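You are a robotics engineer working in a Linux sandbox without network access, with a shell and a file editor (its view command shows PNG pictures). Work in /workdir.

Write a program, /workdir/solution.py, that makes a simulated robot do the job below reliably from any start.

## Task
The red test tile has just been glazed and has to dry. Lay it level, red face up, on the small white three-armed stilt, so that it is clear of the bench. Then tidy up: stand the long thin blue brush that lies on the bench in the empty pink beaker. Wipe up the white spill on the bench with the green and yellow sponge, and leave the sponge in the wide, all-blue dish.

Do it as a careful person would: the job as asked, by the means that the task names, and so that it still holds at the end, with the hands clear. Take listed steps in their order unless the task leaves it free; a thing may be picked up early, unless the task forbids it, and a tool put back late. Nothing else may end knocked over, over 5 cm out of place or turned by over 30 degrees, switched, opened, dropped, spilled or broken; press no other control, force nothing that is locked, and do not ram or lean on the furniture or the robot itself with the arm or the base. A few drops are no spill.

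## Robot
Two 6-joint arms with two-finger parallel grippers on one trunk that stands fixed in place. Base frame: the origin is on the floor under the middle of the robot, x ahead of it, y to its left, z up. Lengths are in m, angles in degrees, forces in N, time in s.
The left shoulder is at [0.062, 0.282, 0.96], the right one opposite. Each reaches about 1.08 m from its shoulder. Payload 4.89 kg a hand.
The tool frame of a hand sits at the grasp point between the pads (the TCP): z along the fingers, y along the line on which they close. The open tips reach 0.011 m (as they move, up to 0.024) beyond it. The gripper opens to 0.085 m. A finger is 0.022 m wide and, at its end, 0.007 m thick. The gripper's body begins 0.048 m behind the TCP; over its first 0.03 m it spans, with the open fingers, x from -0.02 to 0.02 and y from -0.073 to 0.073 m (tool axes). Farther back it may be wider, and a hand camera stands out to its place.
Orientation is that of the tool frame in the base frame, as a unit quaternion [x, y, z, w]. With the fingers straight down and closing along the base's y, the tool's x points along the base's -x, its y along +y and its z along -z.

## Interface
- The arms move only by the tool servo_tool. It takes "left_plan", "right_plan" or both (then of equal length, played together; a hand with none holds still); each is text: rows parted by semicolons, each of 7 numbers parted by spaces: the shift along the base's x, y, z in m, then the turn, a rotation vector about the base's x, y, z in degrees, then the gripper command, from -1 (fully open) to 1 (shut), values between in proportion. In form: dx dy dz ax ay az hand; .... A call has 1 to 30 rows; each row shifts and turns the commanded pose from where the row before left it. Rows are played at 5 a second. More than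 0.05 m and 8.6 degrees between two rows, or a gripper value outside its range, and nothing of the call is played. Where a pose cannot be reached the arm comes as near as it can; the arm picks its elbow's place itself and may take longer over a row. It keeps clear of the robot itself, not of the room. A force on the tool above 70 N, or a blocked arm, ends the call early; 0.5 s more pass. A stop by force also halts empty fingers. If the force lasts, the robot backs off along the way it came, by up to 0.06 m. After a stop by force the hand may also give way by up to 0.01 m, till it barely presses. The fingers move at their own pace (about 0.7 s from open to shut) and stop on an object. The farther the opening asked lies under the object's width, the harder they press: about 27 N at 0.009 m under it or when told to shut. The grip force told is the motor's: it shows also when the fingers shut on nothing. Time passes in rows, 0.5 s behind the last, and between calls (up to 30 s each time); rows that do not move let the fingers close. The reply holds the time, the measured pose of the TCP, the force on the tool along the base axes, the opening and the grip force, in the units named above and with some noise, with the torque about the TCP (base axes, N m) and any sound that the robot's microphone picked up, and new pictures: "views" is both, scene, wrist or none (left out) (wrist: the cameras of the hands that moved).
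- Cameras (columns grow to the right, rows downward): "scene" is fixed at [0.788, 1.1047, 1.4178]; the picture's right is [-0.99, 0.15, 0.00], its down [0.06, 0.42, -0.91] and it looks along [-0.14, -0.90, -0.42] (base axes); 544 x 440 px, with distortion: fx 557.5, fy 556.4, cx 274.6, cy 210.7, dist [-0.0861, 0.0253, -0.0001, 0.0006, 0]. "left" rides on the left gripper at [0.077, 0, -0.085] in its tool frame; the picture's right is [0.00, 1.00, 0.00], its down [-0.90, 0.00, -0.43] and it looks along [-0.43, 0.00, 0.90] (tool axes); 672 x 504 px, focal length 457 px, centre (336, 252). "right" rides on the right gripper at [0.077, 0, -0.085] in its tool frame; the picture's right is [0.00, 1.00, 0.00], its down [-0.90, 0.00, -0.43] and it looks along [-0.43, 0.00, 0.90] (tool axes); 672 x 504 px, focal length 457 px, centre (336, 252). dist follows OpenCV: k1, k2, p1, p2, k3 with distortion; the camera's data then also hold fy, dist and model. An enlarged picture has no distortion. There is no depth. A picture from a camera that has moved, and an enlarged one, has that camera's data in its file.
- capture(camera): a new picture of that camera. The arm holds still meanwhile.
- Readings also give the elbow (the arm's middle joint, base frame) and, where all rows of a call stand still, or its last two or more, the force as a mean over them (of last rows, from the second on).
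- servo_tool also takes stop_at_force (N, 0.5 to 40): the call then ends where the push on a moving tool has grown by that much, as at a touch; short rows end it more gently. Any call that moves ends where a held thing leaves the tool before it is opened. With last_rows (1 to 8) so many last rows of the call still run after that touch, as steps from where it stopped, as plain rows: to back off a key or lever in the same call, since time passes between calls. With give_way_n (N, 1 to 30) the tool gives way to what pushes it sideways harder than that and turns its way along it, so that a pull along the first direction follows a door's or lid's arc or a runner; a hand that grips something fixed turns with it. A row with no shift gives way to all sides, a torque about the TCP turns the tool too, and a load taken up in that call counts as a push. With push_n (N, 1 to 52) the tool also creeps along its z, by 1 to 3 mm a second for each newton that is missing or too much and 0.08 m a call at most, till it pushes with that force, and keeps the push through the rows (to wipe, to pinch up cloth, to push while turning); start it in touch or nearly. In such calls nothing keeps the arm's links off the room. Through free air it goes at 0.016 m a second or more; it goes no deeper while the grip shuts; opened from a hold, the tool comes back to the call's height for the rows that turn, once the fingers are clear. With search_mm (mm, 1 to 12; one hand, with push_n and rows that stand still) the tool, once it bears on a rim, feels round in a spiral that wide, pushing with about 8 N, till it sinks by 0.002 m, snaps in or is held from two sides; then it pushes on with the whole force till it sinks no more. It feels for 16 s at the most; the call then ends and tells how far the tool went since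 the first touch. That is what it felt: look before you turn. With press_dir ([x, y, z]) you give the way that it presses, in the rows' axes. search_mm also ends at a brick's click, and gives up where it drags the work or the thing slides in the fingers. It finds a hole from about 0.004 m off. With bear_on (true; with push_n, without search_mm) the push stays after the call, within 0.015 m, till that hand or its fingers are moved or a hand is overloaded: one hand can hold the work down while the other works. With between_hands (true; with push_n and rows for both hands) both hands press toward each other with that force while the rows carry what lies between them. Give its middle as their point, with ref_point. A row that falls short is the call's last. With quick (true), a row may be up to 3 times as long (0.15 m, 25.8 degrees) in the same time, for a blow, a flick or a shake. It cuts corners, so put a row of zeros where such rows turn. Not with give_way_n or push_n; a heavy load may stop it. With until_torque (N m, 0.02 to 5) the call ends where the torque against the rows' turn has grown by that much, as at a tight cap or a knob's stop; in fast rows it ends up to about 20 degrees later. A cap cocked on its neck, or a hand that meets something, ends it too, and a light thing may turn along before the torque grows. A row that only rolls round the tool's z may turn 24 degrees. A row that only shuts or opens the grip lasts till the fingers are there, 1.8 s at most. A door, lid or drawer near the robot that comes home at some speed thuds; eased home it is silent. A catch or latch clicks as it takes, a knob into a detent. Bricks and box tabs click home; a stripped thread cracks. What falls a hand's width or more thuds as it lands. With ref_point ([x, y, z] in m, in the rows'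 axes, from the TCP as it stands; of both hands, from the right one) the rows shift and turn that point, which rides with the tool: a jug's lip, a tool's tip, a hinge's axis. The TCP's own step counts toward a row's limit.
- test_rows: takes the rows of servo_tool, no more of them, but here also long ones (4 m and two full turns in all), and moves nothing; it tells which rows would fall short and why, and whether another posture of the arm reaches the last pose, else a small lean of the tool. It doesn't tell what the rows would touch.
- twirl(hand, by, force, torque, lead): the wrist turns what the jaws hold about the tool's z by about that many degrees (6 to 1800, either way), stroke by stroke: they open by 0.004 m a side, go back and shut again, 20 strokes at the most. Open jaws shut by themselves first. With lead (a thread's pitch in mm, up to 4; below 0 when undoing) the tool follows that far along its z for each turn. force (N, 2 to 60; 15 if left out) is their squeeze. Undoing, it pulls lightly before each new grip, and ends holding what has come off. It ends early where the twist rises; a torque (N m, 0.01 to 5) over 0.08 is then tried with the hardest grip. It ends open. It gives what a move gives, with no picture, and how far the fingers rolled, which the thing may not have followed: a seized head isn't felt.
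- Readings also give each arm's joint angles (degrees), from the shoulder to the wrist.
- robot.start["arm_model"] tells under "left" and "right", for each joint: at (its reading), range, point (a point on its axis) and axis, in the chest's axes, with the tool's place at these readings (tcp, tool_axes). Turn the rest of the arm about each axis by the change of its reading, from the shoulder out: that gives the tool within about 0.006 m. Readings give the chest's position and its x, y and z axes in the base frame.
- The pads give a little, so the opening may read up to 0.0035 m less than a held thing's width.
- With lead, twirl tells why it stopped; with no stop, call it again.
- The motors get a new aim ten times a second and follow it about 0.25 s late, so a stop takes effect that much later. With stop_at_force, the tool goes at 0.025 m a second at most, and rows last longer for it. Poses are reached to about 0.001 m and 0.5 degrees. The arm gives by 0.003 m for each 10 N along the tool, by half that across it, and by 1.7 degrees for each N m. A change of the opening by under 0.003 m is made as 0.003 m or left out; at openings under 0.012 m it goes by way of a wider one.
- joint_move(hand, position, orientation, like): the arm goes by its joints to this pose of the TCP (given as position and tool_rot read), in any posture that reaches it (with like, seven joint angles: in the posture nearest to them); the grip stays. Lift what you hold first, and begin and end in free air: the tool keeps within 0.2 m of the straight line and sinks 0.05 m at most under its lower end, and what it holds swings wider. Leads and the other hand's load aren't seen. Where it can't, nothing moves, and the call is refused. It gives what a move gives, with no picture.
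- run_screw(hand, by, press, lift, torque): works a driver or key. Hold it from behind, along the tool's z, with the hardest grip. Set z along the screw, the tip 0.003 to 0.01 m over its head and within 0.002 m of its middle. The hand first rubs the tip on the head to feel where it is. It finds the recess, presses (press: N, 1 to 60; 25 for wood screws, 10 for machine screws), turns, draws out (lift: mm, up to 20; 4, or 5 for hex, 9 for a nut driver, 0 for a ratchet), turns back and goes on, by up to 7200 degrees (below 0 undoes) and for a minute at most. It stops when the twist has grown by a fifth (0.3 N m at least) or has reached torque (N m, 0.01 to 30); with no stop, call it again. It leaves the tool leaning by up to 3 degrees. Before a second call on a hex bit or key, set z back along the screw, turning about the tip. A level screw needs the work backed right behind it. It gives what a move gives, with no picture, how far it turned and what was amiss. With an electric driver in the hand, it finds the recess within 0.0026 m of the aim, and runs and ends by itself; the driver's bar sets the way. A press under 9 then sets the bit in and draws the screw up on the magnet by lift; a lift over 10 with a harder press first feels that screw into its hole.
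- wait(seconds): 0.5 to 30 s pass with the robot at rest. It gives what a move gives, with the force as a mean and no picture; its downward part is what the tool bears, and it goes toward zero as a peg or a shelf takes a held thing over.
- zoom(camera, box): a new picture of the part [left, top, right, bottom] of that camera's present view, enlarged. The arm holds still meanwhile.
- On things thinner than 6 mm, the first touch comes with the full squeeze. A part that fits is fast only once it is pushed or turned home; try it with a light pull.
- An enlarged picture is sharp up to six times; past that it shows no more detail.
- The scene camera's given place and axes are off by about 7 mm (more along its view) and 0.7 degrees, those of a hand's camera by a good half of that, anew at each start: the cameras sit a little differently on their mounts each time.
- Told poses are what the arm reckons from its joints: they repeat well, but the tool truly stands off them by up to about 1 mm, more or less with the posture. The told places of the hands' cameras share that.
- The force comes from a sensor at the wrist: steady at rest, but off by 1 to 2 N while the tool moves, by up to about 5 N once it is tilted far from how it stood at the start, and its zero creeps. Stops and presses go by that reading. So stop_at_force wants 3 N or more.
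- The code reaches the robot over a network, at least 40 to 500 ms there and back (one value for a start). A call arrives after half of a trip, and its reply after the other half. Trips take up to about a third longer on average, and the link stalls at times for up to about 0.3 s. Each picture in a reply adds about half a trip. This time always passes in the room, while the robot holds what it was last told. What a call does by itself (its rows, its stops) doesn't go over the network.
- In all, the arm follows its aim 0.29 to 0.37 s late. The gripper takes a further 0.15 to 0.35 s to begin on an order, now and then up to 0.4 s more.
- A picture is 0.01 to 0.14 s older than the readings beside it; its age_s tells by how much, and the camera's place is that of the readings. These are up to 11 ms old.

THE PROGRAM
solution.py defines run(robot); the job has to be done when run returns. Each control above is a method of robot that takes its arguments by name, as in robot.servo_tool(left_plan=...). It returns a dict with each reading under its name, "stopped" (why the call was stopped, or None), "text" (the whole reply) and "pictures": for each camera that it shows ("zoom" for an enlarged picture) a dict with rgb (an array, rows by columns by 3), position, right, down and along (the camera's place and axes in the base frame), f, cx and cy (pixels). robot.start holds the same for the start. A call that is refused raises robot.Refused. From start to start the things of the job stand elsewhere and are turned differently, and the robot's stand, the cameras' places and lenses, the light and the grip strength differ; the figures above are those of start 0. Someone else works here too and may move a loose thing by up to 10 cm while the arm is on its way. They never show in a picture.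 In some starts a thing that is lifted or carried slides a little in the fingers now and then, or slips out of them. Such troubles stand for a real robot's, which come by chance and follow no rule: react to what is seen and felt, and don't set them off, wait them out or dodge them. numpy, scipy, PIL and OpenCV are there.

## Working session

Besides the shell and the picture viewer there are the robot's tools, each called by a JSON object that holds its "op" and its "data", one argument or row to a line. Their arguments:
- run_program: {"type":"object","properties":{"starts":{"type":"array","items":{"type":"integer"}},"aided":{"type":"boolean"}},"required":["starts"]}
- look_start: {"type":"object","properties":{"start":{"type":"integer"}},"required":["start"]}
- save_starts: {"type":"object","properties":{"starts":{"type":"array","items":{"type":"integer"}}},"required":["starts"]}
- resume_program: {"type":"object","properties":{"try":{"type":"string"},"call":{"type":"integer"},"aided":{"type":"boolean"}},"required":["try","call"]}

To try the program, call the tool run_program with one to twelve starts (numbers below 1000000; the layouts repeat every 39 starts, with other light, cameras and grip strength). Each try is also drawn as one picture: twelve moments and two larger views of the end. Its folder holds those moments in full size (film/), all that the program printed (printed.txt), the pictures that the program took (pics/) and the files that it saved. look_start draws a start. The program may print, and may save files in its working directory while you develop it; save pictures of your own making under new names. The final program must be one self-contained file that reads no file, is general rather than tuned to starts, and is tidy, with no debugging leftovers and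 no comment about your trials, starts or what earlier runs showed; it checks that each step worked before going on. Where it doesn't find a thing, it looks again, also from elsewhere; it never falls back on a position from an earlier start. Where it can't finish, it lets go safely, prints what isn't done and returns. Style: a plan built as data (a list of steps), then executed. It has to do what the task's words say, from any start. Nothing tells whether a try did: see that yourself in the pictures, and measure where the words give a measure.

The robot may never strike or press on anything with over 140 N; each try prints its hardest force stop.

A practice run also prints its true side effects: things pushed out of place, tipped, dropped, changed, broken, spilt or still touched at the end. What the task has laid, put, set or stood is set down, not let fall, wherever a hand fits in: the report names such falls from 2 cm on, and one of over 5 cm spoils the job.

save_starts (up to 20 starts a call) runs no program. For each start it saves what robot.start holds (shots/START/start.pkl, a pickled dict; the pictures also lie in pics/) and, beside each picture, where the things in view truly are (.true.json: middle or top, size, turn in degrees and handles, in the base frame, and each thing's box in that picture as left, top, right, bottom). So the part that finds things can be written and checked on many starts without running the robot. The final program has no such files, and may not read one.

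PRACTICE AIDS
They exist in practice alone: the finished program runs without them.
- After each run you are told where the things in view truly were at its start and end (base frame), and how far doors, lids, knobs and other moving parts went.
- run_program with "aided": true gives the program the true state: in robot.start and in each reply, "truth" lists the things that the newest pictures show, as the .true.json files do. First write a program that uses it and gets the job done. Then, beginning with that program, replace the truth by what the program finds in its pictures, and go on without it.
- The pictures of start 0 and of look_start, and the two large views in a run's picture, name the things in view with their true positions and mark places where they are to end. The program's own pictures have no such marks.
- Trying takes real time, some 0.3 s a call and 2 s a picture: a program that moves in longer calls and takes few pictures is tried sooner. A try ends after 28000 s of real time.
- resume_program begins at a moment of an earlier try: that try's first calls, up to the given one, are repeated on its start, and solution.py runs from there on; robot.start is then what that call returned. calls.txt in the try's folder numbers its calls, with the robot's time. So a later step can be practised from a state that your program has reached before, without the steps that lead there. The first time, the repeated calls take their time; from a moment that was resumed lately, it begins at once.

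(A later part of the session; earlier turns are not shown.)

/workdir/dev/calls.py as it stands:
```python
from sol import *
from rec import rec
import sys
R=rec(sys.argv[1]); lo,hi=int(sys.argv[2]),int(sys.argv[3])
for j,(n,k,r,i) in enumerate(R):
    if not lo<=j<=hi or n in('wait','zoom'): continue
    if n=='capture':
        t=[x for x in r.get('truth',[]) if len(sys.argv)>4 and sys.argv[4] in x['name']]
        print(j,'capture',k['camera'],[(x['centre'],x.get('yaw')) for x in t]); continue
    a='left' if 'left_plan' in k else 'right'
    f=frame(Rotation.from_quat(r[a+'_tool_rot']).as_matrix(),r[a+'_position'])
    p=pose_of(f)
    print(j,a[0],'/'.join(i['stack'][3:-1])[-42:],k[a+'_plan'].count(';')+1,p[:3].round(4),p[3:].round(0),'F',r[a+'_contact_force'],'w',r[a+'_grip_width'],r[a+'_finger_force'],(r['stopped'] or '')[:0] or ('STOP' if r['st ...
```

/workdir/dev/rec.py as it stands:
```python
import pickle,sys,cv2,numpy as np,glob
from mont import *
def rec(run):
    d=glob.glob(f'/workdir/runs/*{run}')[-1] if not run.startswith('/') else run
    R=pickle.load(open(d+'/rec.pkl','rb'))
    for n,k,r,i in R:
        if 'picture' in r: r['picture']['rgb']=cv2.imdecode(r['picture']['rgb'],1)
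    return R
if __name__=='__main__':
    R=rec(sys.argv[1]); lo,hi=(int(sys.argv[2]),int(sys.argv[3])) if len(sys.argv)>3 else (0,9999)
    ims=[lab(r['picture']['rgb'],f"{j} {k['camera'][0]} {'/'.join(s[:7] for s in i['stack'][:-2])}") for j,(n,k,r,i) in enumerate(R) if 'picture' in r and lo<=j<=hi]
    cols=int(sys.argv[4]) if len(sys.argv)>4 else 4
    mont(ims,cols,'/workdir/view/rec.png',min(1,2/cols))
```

{"op": "run_program", "data": {
  "starts": [544,583,622,514,478,484,487,489,493,494,506,542]
}}

```text
start 544: the program ran to its end; ended at 440 s after 241 calls; force stops 0; side effects: none; picture: runs/044_start544/film.png
truly, at the start (base frame, m): glaze test tile middle [0.765, 0.159, 0.884], turned -113.0 degrees; kiln stilt middle [0.696, 0.067, 0.884], turned 89.0 degrees; underglaze brush middle [0.856, 0.001, 0.884], turned -78.0 degrees; bisque beaker middle [0.669, 0.331, 0.932], turned 33.0 degrees; sponge middle [1.031, 0.015, 0.896]; stoneware dish middle [0.754, -0.456, 0.895], turned -81.0 degrees; powdered enamel plaque middle [0.664, 0.23, 0.882], turned -80.0 degrees
truly, at the end (base frame, m): glaze test tile middle [0.695, 0.06, 0.892], turned -90.0 degrees; kiln stilt middle [0.696, 0.067, 0.884], turned 89.0 degrees; underglaze brush middle [0.692, 0.343, 0.974], turned 18.0 degrees; bisque beaker middle [0.669, 0.331, 0.932], turned 33.0 degrees; sponge middle [0.753, -0.456, 0.907]; stoneware dish middle [0.754, -0.456, 0.895], turned -81.0 degrees; clay slug middle [0.63, -0.5, 0.902], turned -90.0 degrees
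truly, parts that move: clay extruder ram slides from 0 (shut) to 75 (open) mm: -0 at the start, -0 to -0 on the way, -0 at the end; clay extruder lever turns from 0 (shut) to 70 (open) degrees: -0 at the start, -0 to -0 on the way, -0 at the end; clay bench stamps drawer slides from 0 (shut) to 317 (open) mm: 0 at the start, 0 to 0 on the way, 0 at the end; tile press lever turns from 0 (shut) to 70 (open) degrees: -0 at the start, -0 to -0 on the way, -0 at the end; tile press ram slides from 0 (shut) to 60 (open) mm: -0 at the start, -0 to -0 on the way, -0 at the end; pug mill lid turns from 0 (shut) to 100 (open) degrees: -0 at the start, -0 to -0 on the way, -0 at the end; banding wheel top turns from 0 (shut) to 360 (open) degrees: -0 at the start, -0 to -0 on the way, -0 at the end; clay bench cloths drawer slides from 0 (shut) to 317 (open) mm: 0 at the start, 0 to 0 on the way, 0 at the end

start 583: the program ran to its end; ended at 492 s after 314 calls; force stops 0; side effects: clay sponge was laid on the spill, not wiped over it; picture: runs/044_start583/film.png
truly, at the start (base frame, m): glaze test tile middle [0.765, 0.159, 0.884], turned -113.0 degrees; kiln stilt middle [0.696, 0.067, 0.884], turned 89.0 degrees; underglaze brush middle [0.856, 0.001, 0.884], turned -78.0 degrees; bisque beaker middle [0.669, 0.331, 0.932], turned 33.0 degrees; sponge middle [1.031, 0.015, 0.896]; stoneware dish middle [0.754, -0.456, 0.895], turned -81.0 degrees; underglaze pan middle [0.694, -0.33, 0.89], turned -90.0 degrees; clay slug middle [0.63, -0.5, 0.902], turned -90.0 degrees; clay scrap middle [0.7, -0.6, 0.907], turned -90.0 degrees
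truly, at the end (base frame, m): glaze test tile middle [0.697, 0.059, 0.892], turned -120.0 degrees; kiln stilt middle [0.696, 0.067, 0.884], turned 89.0 degrees; underglaze brush middle [0.672, 0.306, 0.973], turned -73.0 degrees; bisque beaker middle [0.669, 0.331, 0.932], turned 33.0 degrees; sponge middle [0.835, -0.005, 0.896]; stoneware dish middle [0.754, -0.456, 0.895], turned -81.0 degrees; underglaze pan middle [0.694, -0.33, 0.89], turned -90.0 degrees; clay bench stamps drawer middle [0.756, -0.271, 0.76], slid to 0.0 (shut 0.0, open 0.317); clay extruder ram middle [1.01, -0.13, 1.156], slid to -0.0 (shut 0.0, open 0.075); powdered enamel plaque middle [0.664, 0.23, 0.882], turned -80.0 degrees; tile press ram middle [1.015, 0.15, 1.009], slid to -0.0 (shut 0.0, open 0.06); clay bench cloths drawer middle [0.756, 0.171, 0.76], slid to 0.0 (shut 0.0, open 0.317); clay bench tests drawer middle [0.756, -0.271, 0.65], slid to 0.0 (shut 0.0, open 0.317); tile press lever middle [0.993, 0.108, 1.233], turned to -0.0 degrees (shut 0.0, open 70.0); clay extruder lever middle [1.001, -0.172, 1.328], turned to -0.0 degrees (shut 0.0, open 70.0)
truly, parts that move: clay extruder ram slides from 0 (shut) to 75 (open) mm: -0 at the start, -0 to -0 on the way, -0 at the end; clay extruder lever turns from 0 (shut) to 70 (open) degrees: -0 at the start, -0 to -0 on the way, -0 at the end; clay bench stamps drawer slides from 0 (shut) to 317 (open) mm: 0 at the start, 0 to 0 on the way, 0 at the end; tile press lever turns from 0 (shut) to 70 (open) degrees: -0 at the start, -0 to -0 on the way, -0 at the end; tile press ram slides from 0 (shut) to 60 (open) mm: -0 at the start, -0 to -0 on the way, -0 at the end; pug mill lid turns from 0 (shut) to 100 (open) degrees: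 -0 at the start, -0 to -0 on the way, -0 at the end; banding wheel top turns from 0 (shut) to 360 (open) degrees: -0 at the start, -0 to -0 on the way, -0 at the end; clay bench cloths drawer slides from 0 (shut) to 317 (open) mm: 0 at the start, 0 to 0 on the way, 0 at the end

start 622: the program ran to its end; ended at 372 s after 225 calls; force stops 0; side effects: none; picture: runs/044_start622/film.png
truly, at the start (base frame, m): glaze test tile middle [0.765, 0.159, 0.884], turned -113.0 degrees; kiln stilt middle [0.696, 0.067, 0.884], turned 89.0 degrees; underglaze brush middle [0.856, 0.001, 0.884], turned -78.0 degrees; bisque beaker middle [0.669, 0.331, 0.932], turned 33.0 degrees; sponge middle [1.031, 0.015, 0.896]; stoneware dish middle [0.754, -0.456, 0.895], turned -81.0 degrees; powdered enamel plaque middle [0.664, 0.23, 0.882], turned -80.0 degrees
truly, at the end (base frame, m): glaze test tile middle [0.699, 0.059, 0.892], turned -120.0 degrees; kiln stilt middle [0.696, 0.067, 0.884], turned 89.0 degrees; underglaze brush middle [0.693, 0.339, 0.974], turned 14.0 degrees; bisque beaker middle [0.669, 0.331, 0.932], turned 33.0 degrees; sponge middle [0.752, -0.457, 0.907]; stoneware dish middle [0.754, -0.456, 0.895], turned -81.0 degrees; clay slug middle [0.63, -0.5, 0.902], turned -90.0 degrees
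truly, parts that move: clay extruder ram slides from 0 (shut) to 75 (open) mm: -0 at the start, -0 to -0 on the way, -0 at the end; clay extruder lever turns from 0 (shut) to 70 (open) degrees: -0 at the start, -0 to -0 on the way, -0 at the end; clay bench stamps drawer slides from 0 (shut) to 317 (open) mm: 0 at the start, 0 to 0 on the way, 0 at the end; tile press lever turns from 0 (shut) to 70 (open) degrees: -0 at the start, -0 to -0 on the way, -0 at the end; tile press ram slides from 0 (shut) to 60 (open) mm: -0 at the start, -0 to -0 on the way, -0 at the end; pug mill lid turns from 0 (shut) to 100 (open) degrees: -0 at the start, -0 to -0 on the way, -0 at the end; banding wheel top turns from 0 (shut) to 360 (open) degrees: -0 at the start, -0 to -0 on the way, -0 at the end; clay bench cloths drawer slides from 0 (shut) to 317 (open) mm: 0 at the start, 0 to 0 on the way, 0 at the end

start 514: the program ran to its end; ended at 345 s after 210 calls; force stops 0; side effects: none; picture: runs/044_start514/film.png
truly, at the start (base frame, m): glaze test tile middle [0.825, -0.012, 0.884], turned -108.0 degrees; kiln stilt middle [0.623, 0.041, 0.884], turned 67.0 degrees; underglaze brush middle [0.86, 0.189, 0.884], turned -120.0 degrees; bisque beaker middle [0.918, 0.481, 0.932], turned -67.0 degrees; sponge middle [1.025, 0.009, 0.896]; stoneware dish middle [0.849, -0.458, 0.895], turned 11.0 degrees
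truly, at the end (base frame, m): glaze test tile middle [0.62, 0.034, 0.892], turned -105.0 degrees; underglaze brush middle [0.935, 0.5, 0.973], turned 46.0 degrees; bisque beaker middle [0.918, 0.481, 0.932], turned -67.0 degrees; sponge middle [0.849, -0.459, 0.907]; stoneware dish middle [0.849, -0.458, 0.895], turned 11.0 degrees
truly, parts that move: clay extruder ram slides from 0 (shut) to 75 (open) mm: -0 at the start, -0 to -0 on the way, -0 at the end; clay bench stamps drawer slides from 0 (shut) to 317 (open) mm: 0 at the start, 0 to 0 on the way, 0 at the end; clay extruder lever turns from 0 (shut) to 70 (open) degrees: -0 at the start, -0 to -0 on the way, -0 at the end; tile press lever turns from 0 (shut) to 70 (open) degrees: -0 at the start, -0 to -0 on the way, -0 at the end; tile press ram slides from 0 (shut) to 60 (open) mm: -0 at the start, -0 to -0 on the way, -0 at the end; pug mill lid turns from 0 (shut) to 100 (open) degrees: -0 at the start, -0 to -0 on the way, -0 at the end; clay bench cloths drawer slides from 0 (shut) to 317 (open) mm: 0 at the start, 0 to 0 on the way, 0 at the end; banding wheel top turns from 0 (shut) to 360 (open) degrees: -0 at the start, -0 to -0 on the way, -0 at the end

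start 478: the program ran to its end; ended at 367 s after 229 calls; force stops 0; side effects: none; picture: runs/044_start478/film.png
truly, at the start (base frame, m): glaze test tile middle [0.588, 0.113, 0.884], turned -89.0 degrees; kiln stilt middle [0.651, 0.292, 0.884], turned -162.0 degrees; underglaze brush middle [0.775, 0.265, 0.884], turned -57.0 degrees; bisque beaker middle [0.544, 0.515, 0.932], turned 60.0 degrees; sponge middle [0.842, 0.111, 0.896]; stoneware dish middle [0.791, -0.391, 0.895], turned -129.0 degrees; powdered enamel plaque middle [0.58, 0.256, 0.882], turned -80.0 degrees
truly, at the end (base frame, m): glaze test tile middle [0.658, 0.293, 0.892], turned 15.0 degrees; underglaze brush middle [0.55, 0.49, 0.972], turned -77.0 degrees; bisque beaker middle [0.544, 0.515, 0.932], turned 60.0 degrees; sponge middle [0.79, -0.391, 0.907]; stoneware dish middle [0.791, -0.391, 0.895], turned -129.0 degrees; clay slug middle [0.58, -0.5, 0.902], turned -90.0 degrees
truly, parts that move: clay extruder ram slides from 0 (shut) to 75 (open) mm: -0 at the start, -0 to -0 on the way, -0 at the end; clay extruder lever turns from 0 (shut) to 70 (open) degrees: -0 at the start, -0 to -0 on the way, -0 at the end; tile press lever turns from 0 (shut) to 70 (open) degrees: -0 at the start, -0 to -0 on the way, -0 at the end; clay bench stamps drawer slides from 0 (shut) to 317 (open) mm: 0 at the start, 0 to 0 on the way, 0 at the end; tile press ram slides from 0 (shut) to 60 (open) mm: -0 at the start, -0 to -0 on the way, -0 at the end; pug mill lid turns from 0 (shut) to 100 (open) degrees: -0 at the start, -0 to -0 on the way, -0 at the end; banding wheel top turns from 0 (shut) to 360 (open) degrees: -0 at the start, -0 to -0 on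 the way, -0 at the end; pug mill power switch turns from 0 (shut) to 50 (open) degrees: -0 at the start, -0 to -0 on the way, -0 at the end

start 484: the program ran to its end; ended at 385 s after 235 calls; force stops 0; side effects: none; picture: runs/044_start484/film.png
truly, at the start (base frame, m): glaze test tile middle [0.663, -0.057, 0.884], turned -42.0 degrees; kiln stilt middle [0.868, 0.28, 0.884], turned 52.0 degrees; underglaze brush middle [0.844, 0.138, 0.884], turned -63.0 degrees; bisque beaker middle [0.798, 0.426, 0.932], turned -1.0 degrees; sponge middle [0.895, -0.034, 0.896]; stoneware dish middle [0.846, -0.36, 0.895], turned -151.0 degrees
truly, at the end (base frame, m): glaze test tile middle [0.863, 0.274, 0.892], turned -60.0 degrees; underglaze brush middle [0.799, 0.401, 0.973], turned -90.0 degrees; bisque beaker middle [0.798, 0.426, 0.932], turned -1.0 degrees; sponge middle [0.846, -0.357, 0.907]; stoneware dish middle [0.846, -0.36, 0.895], turned -151.0 degrees; clay slug middle [0.63, -0.5, 0.902], turned -90.0 degrees
truly, parts that move: clay extruder ram slides from 0 (shut) to 75 (open) mm: -0 at the start, -0 to -0 on the way, -0 at the end; clay extruder lever turns from 0 (shut) to 70 (open) degrees: -0 at the start, -0 to -0 on the way, -0 at the end; clay bench stamps drawer slides from 0 (shut) to 317 (open) mm: 0 at the start, 0 to 0 on the way, 0 at the end; tile press lever turns from 0 (shut) to 70 (open) degrees: -0 at the start, -0 to -0 on the way, -0 at the end; tile press ram slides from 0 (shut) to 60 (open) mm: -0 at the start, -0 to -0 on the way, -0 at the end; pug mill lid turns from 0 (shut) to 100 (open) degrees: -0 at the start, -0 to -0 on the way, -0 at the end; banding wheel top turns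 from 0 (shut) to 360 (open) degrees: -0 at the start, -0 to -0 on the way, -0 at the end

start 487: the program ran to its end; ended at 341 s after 207 calls; force stops 0; side effects: none; picture: runs/044_start487/film.png
truly, at the start (base frame, m): glaze test tile middle [0.844, -0.068, 0.884], turned -43.0 degrees; kiln stilt middle [0.625, 0.063, 0.884], turned -120.0 degrees; underglaze brush middle [0.921, 0.219, 0.884], turned -162.0 degrees; bisque beaker middle [0.694, 0.349, 0.932], turned 19.0 degrees; sponge middle [1.038, -0.044, 0.896]; stoneware dish middle [0.98, -0.326, 0.895], turned -176.0 degrees; underglaze pan middle [0.735, -0.38, 0.89], turned -90.0 degrees
truly, at the end (base frame, m): glaze test tile middle [0.63, 0.072, 0.892], turned -30.0 degrees; kiln stilt middle [0.625, 0.063, 0.884], turned -120.0 degrees; underglaze brush middle [0.682, 0.325, 0.973], turned -107.0 degrees; bisque beaker middle [0.694, 0.349, 0.932], turned 19.0 degrees; sponge middle [0.98, -0.324, 0.907]; stoneware dish middle [0.98, -0.326, 0.895], turned -176.0 degrees; clay slug middle [0.63, -0.55, 0.902], turned -90.0 degrees
truly, parts that move: clay extruder ram slides from 0 (shut) to 75 (open) mm: -0 at the start, -0 to -0 on the way, -0 at the end; clay extruder lever turns from 0 (shut) to 70 (open) degrees: -0 at the start, -0 to -0 on the way, -0 at the end; clay bench stamps drawer slides from 0 (shut) to 317 (open) mm: 0 at the start, 0 to 0 on the way, 0 at the end; tile press lever turns from 0 (shut) to 70 (open) degrees: -0 at the start, -0 to -0 on the way, -0 at the end; tile press ram slides from 0 (shut) to 60 (open) mm: -0 at the start, -0 to -0 on the way, -0 at the end; pug mill lid turns from 0 (shut) to 100 (open)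 degrees: -0 at the start, -0 to -0 on the way, -0 at the end; clay bench cloths drawer slides from 0 (shut) to 317 (open) mm: 0 at the start, 0 to 0 on the way, 0 at the end; banding wheel top turns from 0 (shut) to 360 (open) degrees: -0 at the start, -0 to -0 on the way, -0 at the end

start 489: the program ran to its end; ended at 403 s after 237 calls; force stops 0; side effects: none; picture: runs/044_start489/film.png
truly, at the start (base frame, m): glaze test tile middle [0.702, 0.088, 0.884], turned 100.0 degrees; kiln stilt middle [0.607, 0.174, 0.884], turned 163.0 degrees; underglaze brush middle [0.872, 0.307, 0.884], turned 10.0 degrees; bisque beaker middle [0.773, 0.408, 0.932], turned 101.0 degrees; sponge middle [0.939, -0.013, 0.896]; stoneware dish middle [0.851, -0.37, 0.895], turned -90.0 degrees; powdered enamel plaque middle [0.691, 0.23, 0.882], turned -80.0 degrees
truly, at the end (base frame, m): glaze test tile middle [0.613, 0.173, 0.892], turned 29.0 degrees; kiln stilt middle [0.607, 0.174, 0.884], turned 163.0 degrees; underglaze brush middle [0.788, 0.429, 0.974], turned 46.0 degrees; bisque beaker middle [0.773, 0.408, 0.932], turned 101.0 degrees; sponge middle [0.849, -0.371, 0.907]; stoneware dish middle [0.851, -0.37, 0.895], turned -90.0 degrees; clay slug middle [0.63, -0.5, 0.902], turned -90.0 degrees
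truly, parts that move: clay extruder ram slides from 0 (shut) to 75 (open) mm: -0 at the start, -0 to -0 on the way, -0 at the end; clay extruder lever turns from 0 (shut) to 70 (open) degrees: -0 at the start, -0 to -0 on the way, -0 at the end; clay bench stamps drawer slides from 0 (shut) to 317 (open) mm: 0 at the start, 0 to 0 on the way, 0 at the end; tile press lever turns from 0 (shut) to 70 (open) degrees: -0 at the start, -0 to -0 on the way, -0 at the end; tile press ram slides from 0 (shut) to 60 (open) mm: -0 at the start, -0 to -0 on the way, -0 at the end; pug mill lid turns from 0 (shut) to 100 (open) degrees: -0 at the start, -0 to -0 on the way, -0 at the end; clay bench cloths drawer slides from 0 (shut) to 317 (open) mm: 0 at the start, 0 to 0 on the way, 0 at the end; banding wheel top turns from 0 (shut) to 360 (open) degrees: -0 at the start, -0 to -0 on the way, -0 at the end

start 493: the program ran to its end; ended at 420 s after 229 calls; force stops 0; side effects: none; picture: runs/044_start493/film.png
truly, at the start (base frame, m): glaze test tile middle [0.733, 0.036, 0.884], turned -10.0 degrees; kiln stilt middle [0.647, 0.337, 0.884], turned -65.0 degrees; underglaze brush middle [0.877, 0.188, 0.884], turned -86.0 degrees; bisque beaker middle [0.83, 0.454, 0.932], turned 172.0 degrees; sponge middle [1.007, 0.011, 0.896]; stoneware dish middle [0.895, -0.383, 0.895], turned -79.0 degrees; powdered enamel plaque middle [0.714, 0.23, 0.882], turned -80.0 degrees
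truly, at the end (base frame, m): glaze test tile middle [0.644, 0.346, 0.892], turned -30.0 degrees; kiln stilt middle [0.647, 0.337, 0.884], turned -65.0 degrees; underglaze brush middle [0.853, 0.443, 0.974], turned -30.0 degrees; bisque beaker middle [0.83, 0.454, 0.932], turned 172.0 degrees; sponge middle [0.896, -0.384, 0.907]; stoneware dish middle [0.895, -0.383, 0.895], turned -79.0 degrees
truly, parts that move: clay extruder ram slides from 0 (shut) to 75 (open) mm: -0 at the start, -0 to -0 on the way, -0 at the end; clay bench stamps drawer slides from 0 (shut) to 317 (open) mm: 0 at the start, 0 to 0 on the way, 0 at the end; clay extruder lever turns from 0 (shut) to 70 (open) degrees: -0 at the start, -0 to -0 on the way, -0 at the end; tile press lever turns from 0 (shut) to 70 (open) degrees: -0 at the start, -0 to -0 on the way, -0 at the end; tile press ram slides from 0 (shut) to 60 (open) mm: -0 at the start, -0 to -0 on the way, -0 at the end; clay bench cloths drawer slides from 0 (shut) to 317 (open) mm: 0 at the start, 0 to 0 on the way, 0 at the end; banding wheel top turns from 0 (shut) to 360 (open) degrees: -0 at the start, -0 to -0 on the way, -0 at the end; pug mill lid turns from 0 (shut) to 100 (open) degrees: -0 at the start, -0 to -0 on the way, -0 at the end

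start 494: the program ran to its end; ended at 323 s after 188 calls; force stops 0; side effects: none; picture: runs/044_start494/film.png
truly, at the start (base frame, m): glaze test tile middle [0.648, -0.055, 0.884], turned -49.0 degrees; kiln stilt middle [0.893, 0.22, 0.884], turned -67.0 degrees; underglaze brush middle [0.82, 0.009, 0.884], turned 49.0 degrees; bisque beaker middle [0.917, 0.469, 0.932], turned -165.0 degrees; sponge middle [1.0, 0.017, 0.896]; stoneware dish middle [0.854, -0.454, 0.895], turned 8.0 degrees
truly, at the end (base frame, m): glaze test tile middle [0.89, 0.229, 0.892], turned -30.0 degrees; kiln stilt middle [0.893, 0.22, 0.884], turned -67.0 degrees; underglaze brush middle [0.93, 0.493, 0.974], turned 47.0 degrees; bisque beaker middle [0.917, 0.469, 0.932], turned -165.0 degrees; sponge middle [0.855, -0.453, 0.907]; stoneware dish middle [0.854, -0.454, 0.895], turned 8.0 degrees
truly, parts that move: clay extruder ram slides from 0 (shut) to 75 (open) mm: -0 at the start, -0 to -0 on the way, -0 at the end; clay bench stamps drawer slides from 0 (shut) to 317 (open) mm: 0 at the start, 0 to 0 on the way, 0 at the end; clay extruder lever turns from 0 (shut) to 70 (open) degrees: -0 at the start, -0 to -0 on the way, -0 at the end; tile press lever turns from 0 (shut) to 70 (open) degrees: -0 at the start, -0 to -0 on the way, -0 at the end; tile press ram slides from 0 (shut) to 60 (open) mm: -0 at the start, -0 to -0 on the way, -0 at the end; pug mill lid turns from 0 (shut) to 100 (open) degrees: -0 at the start, -0 to -0 on the way, -0 at the end; banding wheel top turns from 0 (shut) to 360 (open) degrees: -0 at the start, -0 to -0 on the way, -0 at the end; clay bench cloths drawer slides from 0 (shut) to 317 (open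) mm: 0 at the start, 0 to 0 on the way, 0 at the end

start 506: the program ran to its end; ended at 381 s after 262 calls; force stops 0; side effects: none; picture: runs/044_start506/film.png
truly, at the start (base frame, m): glaze test tile middle [0.588, 0.078, 0.884], turned 142.0 degrees; kiln stilt middle [0.749, 0.192, 0.884], turned -125.0 degrees; underglaze brush middle [0.867, 0.34, 0.884], turned -124.0 degrees; bisque beaker middle [0.736, 0.325, 0.932], turned -24.0 degrees; sponge middle [0.973, 0.008, 0.896]; stoneware dish middle [0.85, -0.455, 0.895], turned 180.0 degrees
truly, at the end (base frame, m): glaze test tile middle [0.754, 0.196, 0.892], turned 134.0 degrees; kiln stilt middle [0.749, 0.192, 0.884], turned -125.0 degrees; underglaze brush middle [0.726, 0.3, 0.973], turned -106.0 degrees; bisque beaker middle [0.736, 0.325, 0.932], turned -24.0 degrees; sponge middle [0.852, -0.454, 0.907]; stoneware dish middle [0.85, -0.455, 0.895], turned 180.0 degrees; clay slug middle [0.63, -0.5, 0.902], turned -90.0 degrees
truly, parts that move: clay extruder ram slides from 0 (shut) to 75 (open) mm: -0 at the start, -0 to -0 on the way, -0 at the end; clay extruder lever turns from 0 (shut) to 70 (open) degrees: -0 at the start, -0 to -0 on the way, -0 at the end; clay bench stamps drawer slides from 0 (shut) to 317 (open) mm: 0 at the start, 0 to 0 on the way, 0 at the end; tile press lever turns from 0 (shut) to 70 (open) degrees: -0 at the start, -0 to -0 on the way, -0 at the end; tile press ram slides from 0 (shut) to 60 (open) mm: -0 at the start, -0 to -0 on the way, -0 at the end; pug mill lid turns from 0 (shut) to 100 (open) degrees: -0 at the start, -0 to -0 on the way, -0 at the end; banding wheel top turns from 0 (shut) to 360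 (open) degrees: -0 at the start, -0 to -0 on the way, -0 at the end; clay bench cloths drawer slides from 0 (shut) to 317 (open) mm: 0 at the start, 0 to 0 on the way, 0 at the end

start 542: the program ran to its end; ended at 455 s after 215 calls; force stops 0; side effects: none; picture: runs/044_start542/film.png
truly, at the start (base frame, m): glaze test tile middle [0.683, 0.038, 0.884], turned 51.0 degrees; kiln stilt middle [0.57, 0.184, 0.884], turned 91.0 degrees; underglaze brush middle [0.873, 0.029, 0.884], turned -25.0 degrees; bisque beaker middle [0.765, 0.478, 0.932], turned 25.0 degrees; sponge middle [0.901, 0.158, 0.896]; stoneware dish middle [0.787, -0.425, 0.895], turned 5.0 degrees; powdered enamel plaque middle [0.63, 0.247, 0.882], turned -80.0 degrees; underglaze pan middle [0.66, -0.313, 0.89], turned -90.0 degrees
truly, at the end (base frame, m): glaze test tile middle [0.57, 0.176, 0.892], turned 46.0 degrees; underglaze brush middle [0.79, 0.468, 0.973], turned -27.0 degrees; bisque beaker middle [0.765, 0.478, 0.932], turned 25.0 degrees; sponge middle [0.787, -0.425, 0.907]; stoneware dish middle [0.787, -0.425, 0.895], turned 5.0 degrees; clay slug middle [0.63, -0.5, 0.902], turned -90.0 degrees
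truly, parts that move: clay extruder ram slides from 0 (shut) to 75 (open) mm: -0 at the start, -0 to -0 on the way, -0 at the end; clay extruder lever turns from 0 (shut) to 70 (open) degrees: -0 at the start, -0 to -0 on the way, -0 at the end; clay bench stamps drawer slides from 0 (shut) to 317 (open) mm: 0 at the start, 0 to 0 on the way, 0 at the end; tile press lever turns from 0 (shut) to 70 (open) degrees: -0 at the start, -0 to -0 on the way, -0 at the end; tile press ram slides from 0 (shut) to 60 (open) mm: -0 at the start, -0 to -0 on the way, -0 at the end; pug mill lid turns from 0 (shut) to 100 (open) degrees: -0 at the start, -0 to -0 on the way, -0 at the end; banding wheel top turns from 0 (shut) to 360 (open) degrees: -0 at the start, -0 to -0 on the way, -0 at the end; clay bench cloths drawer slides from 0 (shut) to 317 (open) mm: 0 at the start, 0 to 0 on the way, 0 at the end
```

```bash
cd /workdir/dev; for s in 544 583 622 514 478 484 487 489 493 494 506 542; do echo "== $s: $(cat ../runs/044_start$s/log.txt | cut -c1-80 | tr '\n' '|')"; done
```

```text
== 544: [66] pick ['tile'] False|[81] pick ['tile'] True|[82] STOPPED stopped in row 5 (left hand): the held thing left the tool; the com|[82] Trouble: the left hand did not get to its pose (stopped in row 5 (left hand|[104] pick ['tile'] True|[136] pick ['brush'] True|[191] bring_closer ['sponge']   [-0.103, 0.13, 23.25]|[205] pick ['sponge'] True|[241] calls 241 pics 40 real 2180 cpu 30 clock [439.6]|
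== 583: [67] pick ['tile'] True|[98] STOPPED stopped in row 6 (right hand): the held thing left the tool; the co|[98] Trouble: the right hand did not get to its pose (stopped in row 6 (right ha|[125] pick ['brush'] True|[126] STOPPED stopped in row 7 (right hand): the held thing left the tool; the c|[126] Trouble: the right hand did not get to its pose (stopped in row 7 (right h|[151] pick ['brush'] True|[225] Trouble: the right hand did not get to its pose (it makes no headway).|[231] Trouble: the right hand did not get to its pose (it fell short).|[236] Trouble: the right hand did not get to its pose (it fell short).|[240] Trouble: the right hand did not get to its pose (it fell short).|[244] Trouble: the right hand did not get to its pose (it fell short).|[248] Trouble: the right hand did not get to its pose (it fell short).|[252] Trouble: the right hand did not get to its pose (it fell short).|[256] Trouble: the right hand did not get to its pose (it fell short).|[260] Not done: wipe up the spill.|[262] Trouble: the right hand did not get to its pose (it fell short).|[266] Trouble: the right hand did not get to its pose (it fell short).|[270] Trouble: the right hand did not get to its pose (it fell short).|[274] Trouble: the right hand did not get to its pose (it fell short).|[278] Trouble: the right hand did not get to its pose (it fell short).|[282] Trouble: the right hand did not get to its pose (it fell short).|[286] Trouble: the right hand did not get to its pose (it fell short).|[290] Trouble: the right hand did not get to its pose (it fell short).|[294] Not done: leave the sponge in the dish.|[314] Trouble: the right hand did not get to its pose (it makes no headway).|[314] calls 314 pics 33 real 1835 cpu 34 clock [491.8]|
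== 622: [64] pick ['tile'] True|[95] pick ['brush'] False|[110] pick ['brush'] True|[175] bring_closer ['sponge']   [-0.105, 0.141, 22.5]|[189] pick ['sponge'] True|[225] calls 225 pics 37 real 1988 cpu 28 clock [371.9]|
== 514: [51] pick ['tile'] False|[66] pick ['tile'] True|[97] pick ['brush'] True|[148] pick ['sponge'] True|[159] bring_closer ['sponge']   [-0.23, 0.12, 0.214]|[174] pick ['sponge'] True|[210] calls 210 pics 37 real 1749 cpu 22 clock [344.7]|
== 478: [51] pick ['tile'] False|[64] pick ['tile'] True|[65] STOPPED stopped in row 2 (left hand): the held thing left the tool; the com|[65] Trouble: the left hand did not get to its pose (stopped in row 2 (left hand|[86] pick ['tile'] True|[117] pick ['brush'] True|[179] bring_closer ['sponge']   [-0.302, 0.126, 101.25]|[192] pick ['sponge'] True|[229] calls 229 pics 39 real 1771 cpu 32 clock [367.1]|
== 484: [61] pick ['tile'] True|[117] pick ['brush'] True|[185] bring_closer ['sponge']   [-0.286, 0.12, 67.5]|[199] pick ['sponge'] True|[235] calls 235 pics 34 real 1872 cpu 33 clock [385.2]|
== 487: [62] pick ['tile'] True|[95] pick ['brush'] True|[158] bring_closer ['sponge']   [-0.179, 0.143, 155.0]|[171] pick ['sponge'] True|[207] calls 207 pics 34 real 1838 cpu 24 clock [340.8]|
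== 489: [58] STOPPED stopped in row 6 (left hand): the held thing left the tool; the com|[58] Trouble: the left hand did not get to its pose (stopped in row 6 (left hand|[79] pick ['tile'] True|[104] pick ['brush'] False|[123] pick ['brush'] True|[188] bring_closer ['sponge']   [-0.281, 0.116, 16.75]|[201] pick ['sponge'] True|[237] calls 237 pics 38 real 2077 cpu 32 clock [403.2]|
== 493: [54] pick ['tile'] False|[69] pick ['tile'] True|[110] pick ['brush'] True|[157] STOPPED stopped in row 5 (left hand): the held thing left the tool; the co|[163] bring_closer ['sponge']   [0.034, 0.136, 116.25]|[178] bring_closer ['sponge']   [-0.288, 0.134, 117.0]|[193] pick ['sponge'] True|[229] calls 229 pics 39 real 2110 cpu 29 clock [419.5]|
== 494: [59] pick ['tile'] True|[93] pick ['brush'] True|[136] bring_closer ['sponge']   [-0.269, 0.128, 166.0]|[149] pick ['sponge'] True|[188] calls 188 pics 35 real 1696 cpu 25 clock [323.3]|
== 506: [68] pick ['tile'] True|[145] pick ['brush'] True|[212] bring_closer ['sponge']   [-0.281, 0.133, 92.75]|[225] pick ['sponge'] True|[262] calls 262 pics 34 real 2046 cpu 29 clock [381.2]|
== 542: [58] pick ['tile'] True|[95] pick ['brush'] True|[104] bring_closer ['brush']   [-0.043, 0.287, 170.75]|[118] pick ['brush'] True|[154] tug [] True|[164] bring_closer ['sponge']   [-0.302, 0.105, 172.25]|[178] pick ['sponge'] True|[215] calls 215 pics 38 real 2152 cpu 34 clock [454.3]|
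```

```bash
cd /workdir/dev; python calls.py 044_start583 180 235; tail -40 ../runs/044_start583/log.txt
```

```text
181 capture left []
182 l ee_stain/view_of/travel/park/go/move/glide 12 [0.3796 0.4696 1.2494] [ 0.  0. -0.] F [0.3, 0.3, -0.1] w 0.0851 0.0 
183 r see_stain/view_of/travel/go/move/glide 13 [ 0.7464 -0.2048  1.063 ] [-60. -10.  -0.] F [-0.3, -0.1, -0.3] w 0.0851 0.0 
185 capture right []
186 r check/look_at/view_of/travel/go/move/glide 8 [ 0.7773 -0.4877  1.0494] [-60. -25.  -0.] F [0.0, 0.2, 1.3] w 0.0851 0.1 
188 capture right []
189 r check/look_at/view_of/travel/go/move/glide 19 [ 0.9018 -0.0582  1.1884] [30. 35. -0.] F [0.5, -1.9, 1.6] w 0.0851 0.1 
191 capture right []
192 r iew_from_near/view_of/travel/go/move/glide 13 [ 0.7688 -0.0332  1.1193] [-28.   5.  11.] F [-0.4, -0.7, -0.1] w 0.0851 0.1 
193 r iew_from_near/view_of/travel/go/move/glide 19 [0.9832 0.0044 0.9942] [-136.  -30.   18.] F [-0.3, -2.6, 1.5] w 0.0851 0.1 
195 capture right []
196 r hold/g/bring_closer/draw_out/set_opening 3 [0.9831 0.0045 0.994 ] [-136.  -30.   18.] F [0.1, -2.4, 1.4] w 0.0704 0.2 
197 r bring_closer/draw_out/travel/go/move/glide 5 [0.9806 0.0082 0.9541] [-156.  -45.   18.] F [-0.1, -3.7, 0.7] w 0.0704 0.0 
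198 r hold/g/bring_closer/draw_out/touch/glide 15 [1.0236 0.0143 0.9132] [-156.  -45.   18.] F [-0.5, -3.7, 1.1] w 0.0704 0.1 
199 r /g/bring_closer/draw_out/trail/set_opening 3 [1.0239 0.0149 0.9148] [-156.  -45.   18.] F [-1.8, -3.6, 3.7] w 0.0416 5.3 
200 r hold/g/bring_closer/draw_out/trail/glide 5 [1.0245 0.0142 0.9305] [-156.  -45.   18.] F [-1.2, -3.1, 0.2] w 0.0412 4.0 
201 r hold/g/bring_closer/draw_out/trail/glide 26 [ 0.8242 -0.0037  0.9307] [-156.  -45.   18.] F [-0.1, -3.5, 0.4] w 0.0412 4.1 
202 r hold/g/bring_closer/draw_out/trail/glide 5 [ 0.824  -0.0033  0.9145] [-156.  -45.   18.] F [-0.6, -2.7, 4.4] w 0.0416 5.7 
203 r hold/g/bring_closer/draw_out/set_opening 3 [ 0.8241 -0.0037  0.9132] [-156.  -45.   18.] F [-0.2, -2.9, 0.2] w 0.0707 0.1 
204 r hold/g/bring_closer/draw_out/move/glide 8 [ 0.7798 -0.0085  0.9529] [-156.  -45.   18.] F [0.3, -2.4, 0.3] w 0.0707 0.0 
205 r hold/g/bring_closer/draw_out/move/glide 30 [ 0.7909 -0.0302  0.9532] [-172.  -47.   25.] F [-1.2, -3.3, -0.4] w 0.0707 0.2 
206 r hold/g/bring_closer/draw_out/move/glide 30 [ 0.7915 -0.0319  0.9531] [-172.  -47.   26.] F [-1.7, -2.6, -0.2] w 0.0707 0.0 
207 r hold/g/bring_closer/draw_out/move/glide 30 [ 0.7934 -0.0341  0.9529] [-173.  -48.   27.] F [-0.8, -2.3, -0.4] w 0.0707 0.1 
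208 r hold/g/bring_closer/draw_out/move/glide 30 [ 0.7943 -0.0357  0.953 ] [-174.  -48.   28.] F [-0.7, -2.9, 0.2] w 0.0707 0.1 
209 r hold/g/bring_closer/draw_out/move/glide 30 [ 0.7948 -0.0387  0.9529] [-175.  -49.   28.] F [-0.9, -2.8, 0.0] w 0.0707 0.0 
210 r hold/g/bring_closer/draw_out/move/glide 30 [ 0.7959 -0.0401  0.9529] [-176.  -49.   29.] F [-1.3, -2.2, 0.0] w 0.0707 0.0 
211 r hold/g/bring_closer/draw_out/move/glide 30 [ 0.7972 -0.0415  0.9527] [-176.  -49.   29.] F [-0.8, -2.9, -1.2] w 0.0707 0.0 
212 r hold/g/bring_closer/draw_out/move/glide 30 [ 0.7983 -0.0444  0.9528] [-177.  -49.   30.] F [-1.2, -2.7, -0.2] w 0.0707 0.0 
213 r hold/g/bring_closer/draw_out/move/glide 30 [ 0.7988 -0.0458  0.9524] [-178.  -50.   31.] F [-0.7, -3.2, 0.3] w 0.0707 0.0 
214 r hold/g/bring_closer/draw_out/move/glide 30 [ 0.8007 -0.0475  0.9527] [-179.  -50.   31.] F [-1.3, -3.1, -0.4] w 0.0707 0.2 
215 r hold/g/bring_closer/draw_out/move/glide 30 [ 0.8013 -0.0497  0.9527] [180. -51.  32.] F [-0.3, -2.9, -0.6] w 0.0707 0.0 
216 r hold/g/bring_closer/draw_out/move/glide 30 [ 0.8021 -0.0514  0.9525] [179. -51.  33.] F [-1.9, -2.6, -0.6] w 0.0707 0.2 
217 r hold/g/bring_closer/draw_out/move/glide 30 [ 0.8036 -0.0534  0.9529] [178. -52.  34.] F [-2.2, -3.7, -1.2] w 0.0707 0.0 
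218 r hold/g/bring_closer/draw_out/move/glide 30 [ 0.8044 -0.0554  0.9531] [177. -52.  34.] F [-1.4, -2.2, -0.7] w 0.0707 0.2 
219 r hold/g/bring_closer/draw_out/move/glide 30 [ 0.8051 -0.057   0.9529] [176. -53.  35.] F [-1.3, -2.0, -1.1] w 0.0707 0.1 
220 r hold/g/bring_closer/draw_out/move/glide 30 [ 0.8065 -0.0583  0.9527] [176. -53.  35.] F [-1.7, -2.9, -1.0] w 0.0707 0.1 
221 r hold/g/bring_closer/draw_out/move/glide 30 [ 0.8072 -0.0603  0.9526] [174. -54.  36.] F [-0.5, -2.6, -0.9] w 0.0707 0.0 
222 r hold/g/bring_closer/draw_out/move/glide 30 [ 0.8082 -0.062   0.9536] [173. -54.  37.] F [-1.7, -3.0, -1.6] w 0.0707 0.1 
223 r hold/g/bring_closer/draw_out/move/glide 30 [ 0.8094 -0.0639  0.9531] [172. -55.  37.] F [-1.3, -3.0, -0.5] w 0.0707 0.0 
224 r hold/g/bring_closer/draw_out/move/glide 30 [ 0.8101 -0.0658  0.9532] [171. -55.  38.] F [-1.1, -3.5, -0.9] w 0.0707 0.0 
227 r set_opening 3 [ 0.8101 -0.0658  0.9532] [171. -55.  38.] F [-0.9, -3.5, -1.0] w 0.0851 0.1 
228 r glide 5 [ 0.7883 -0.0532  0.9669] [172. -56.  38.] F [-1.1, -3.5, -0.6] w 0.0851 0.1 
229 r iew_from_near/view_of/travel/go/move/glide 18 [ 0.7879 -0.0546  0.9669] [172. -56.  38.] F [-1.6, -3.5, -0.5] w 0.0851 0.0 
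230 r iew_from_near/view_of/travel/go/move/glide 18 [ 0.7884 -0.0553  0.968 ] [171. -56.  38.] F [-1.6, -3.5, -1.2] w 0.0851 0.1 
233 r glide 6 [ 0.7631 -0.0418  0.9817] [172. -57.  39.] F [-1.0, -4.0, -1.5] w 0.0851 0.0 
234 r iew_from_near/view_of/travel/go/move/glide 14 [ 0.763  -0.0437  0.9825] [172. -57.  39.] F [-1.0, -2.9, -1.2] w 0.0851 0.0 
235 r iew_from_near/view_of/travel/go/move/glide 14 [ 0.7626 -0.0452  0.9831] [172. -57.  39.] F [-1.1, -2.5, -1.0] w 0.0851 0.0 
[67] pick ['tile'] True
[98] STOPPED stopped in row 6 (right hand): the held thing left the tool; the commanded pose is now the measured one ['carry_out', 'attempt', 'put', 'hold', 'g', 'pick', 'move', 'glide', 'play']
[98] Trouble: the right hand did not get to its pose (stopped in row 6 (right hand): the held thing left the tool; the commanded pose is now the measured one).
[125] pick ['brush'] True
[126] STOPPED stopped in row 7 (right hand): the held thing left the tool; the commanded pose is now the measured one ['carry_out', 'attempt', 'put', 'view_from_near', 'view_of', 'travel', 'go', 'move', 'glide', 'play']
[126] Trouble: the right hand did not get to its pose (stopped in row 7 (right hand): the held thing left the tool; the commanded pose is now the measured one).
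[151] pick ['brush'] True
[225] Trouble: the right hand did not get to its pose (it makes no headway).
[231] Trouble: the right hand did not get to its pose (it fell short).
[236] Trouble: the right hand did not get to its pose (it fell short).
[240] Trouble: the right hand did not get to its pose (it fell short).
[244] Trouble: the right hand did not get to its pose (it fell short).
[248] Trouble: the right hand did not get to its pose (it fell short).
[252] Trouble: the right hand did not get to its pose (it fell short).
[256] Trouble: the right hand did not get to its pose (it fell short).
[260] Not done: wipe up the spill.
[262] Trouble: the right hand did not get to its pose (it fell short).
[266] Trouble: the right hand did not get to its pose (it fell short).
[270] Trouble: the right hand did not get to its pose (it fell short).
[274] Trouble: the right hand did not get to its pose (it fell short).
[278] Trouble: the right hand did not get to its pose (it fell short).
[282] Trouble: the right hand did not get to its pose (it fell short).
[286] Trouble: the right hand did not get to its pose (it fell short).
[290] Trouble: the right hand did not get to its pose (it fell short).
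[294] Not done: leave the sponge in the dish.
[314] Trouble: the right hand did not get to its pose (it makes no headway).
[314] calls 314 pics 33 real 1835 cpu 34 clock [491.8]
```

```bash
cd /workdir/dev; cat parts/40_arm.py
```

```text
# ---------------------------------------------------------------- moving an arm

@dataclass
class Load:
    """A held thing: its frame in the tool's, and the opening read when it was gripped."""
    name: str
    frame: np.ndarray
    width: float
    lost: bool = False


class Arm:
    def __init__(self, robot, name):
        self.robot, self.name = robot, name
        self.linkage = Linkage(1 if name == "left" else -1)
        self.opening, self.load, self.mount_error = OPEN, None, np.zeros(3)
        self.read(robot.start)

    def read(self, reply):
        """Take in a reply's readings; gives why the call was stopped, if it was."""
        axes = Rotation.from_quat(reply[f"{self.name}_tool_rot"]).as_matrix()
        self.frame = frame(axes, reply[f"{self.name}_position"])
        self.pose = self.linkage.poses(self.frame)
        self.width = reply[f"{self.name}_grip_width"]
        self.squeeze = reply[f"{self.name}_finger_force"]
        self.drag = np.hypot(*reply[f"{self.name}_contact_force"][:2])
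        self.clock = reply["clock"]
        if self.load and "left the tool" in (reply["stopped"] or ""):
            self.load.lost = True
        return reply["stopped"]

    @property
    def front(self):
        return front_balls(self.width, self.load)

    @property
    def holding(self):
        if self.load is None or self.load.lost:
            return False
        return self.squeeze > 1.5 if self.load.name == "sponge" else self.width > max(self.load.width - 0.004, 0.003)

    def play(self, poses, **options):
        frames = hand_frame(np.vstack([self.pose, poses]))
        turns = Rotation.from_matrix(frames[1:, :3, :3] @ np.swapaxes(frames[:-1, :3, :3], 1, 2))
        rows = np.column_stack([np.diff(frames[:, :3, 3], axis=0), turns.as_rotvec(degrees=True),
                                np.full(len(poses), 1 - 2 * self.opening / OPEN)])
        plan = ";".join(" ".join(f"{value:.5f}" for value in row) for row in rows)
        try:
            return self.read(self.robot.servo_tool(**{f"{self.name}_plan": plan}, **options))
        except self.robot.Refused as refusal:
            raise Trouble(f"a move was refused ({refusal})") from refusal

    def glide(self, goal, stride, **options):
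        """Go straight to a pose by so much a row; gives why the arm stopped, if it did."""
        for _ in range(20):
            way = np.abs(goal - self.pose)
            count = int(max(np.linalg.norm(way[:3]) / stride, way[3:].sum() / min(250 * stride, 8))) + 1
            stopped = self.play(line(self.pose, goal, count + 1)[1:31], **options)
            if stopped or count <= 30:
                return stopped
        return "it makes no headway"

    def move(self, goal, stride=None, **options):
        for _ in range(2):
            stopped = self.glide(goal, stride or (0.022 if self.load else 0.04), **options)
            if stopped:
                break
            if travel_cost(self.pose, goal) < 0.015:
                return
        raise Trouble(f"the {self.name} hand did not get to its pose ({stopped or 'it fell short'})")

    def touch(self, goal, force=4, stride=0.0015):
        """Creep toward a pose till the hand meets something; tells whether it did."""
        stopped = self.glide(goal, stride, stop_at_force=force)
        if stopped and "force" not in stopped:
            raise Trouble(f"the {self.name} hand was stopped ({stopped})")
        return bool(stopped)

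    def set_opening(self, opening):
        if opening != self.opening:
            self.opening = opening
            self.play([self.pose] * 3)

    def settle(self):
        self.read(self.robot.wait(seconds=0.5))

    def check_load(self):
        self.settle()
        if not self.holding:
            raise Trouble(f"the {self.load.name} has slipped out")

    def picture(self):
        self.settle()
        return self.robot.capture(camera=self.name)["pictures"][self.name]

    def view(self):
        return View(self.picture(), self.frame[:3, :3] @ self.mount_error, moved_balls(self.frame, self.front))


def front_balls(opening, load=None):
    """Balls that fill the fingers and what they hold, in the tool frame."""
    carried = [moved_balls(load.frame, LOAD_BALLS[load.name])] if load else []
    return np.vstack([finger_balls(opening), *carried])
```

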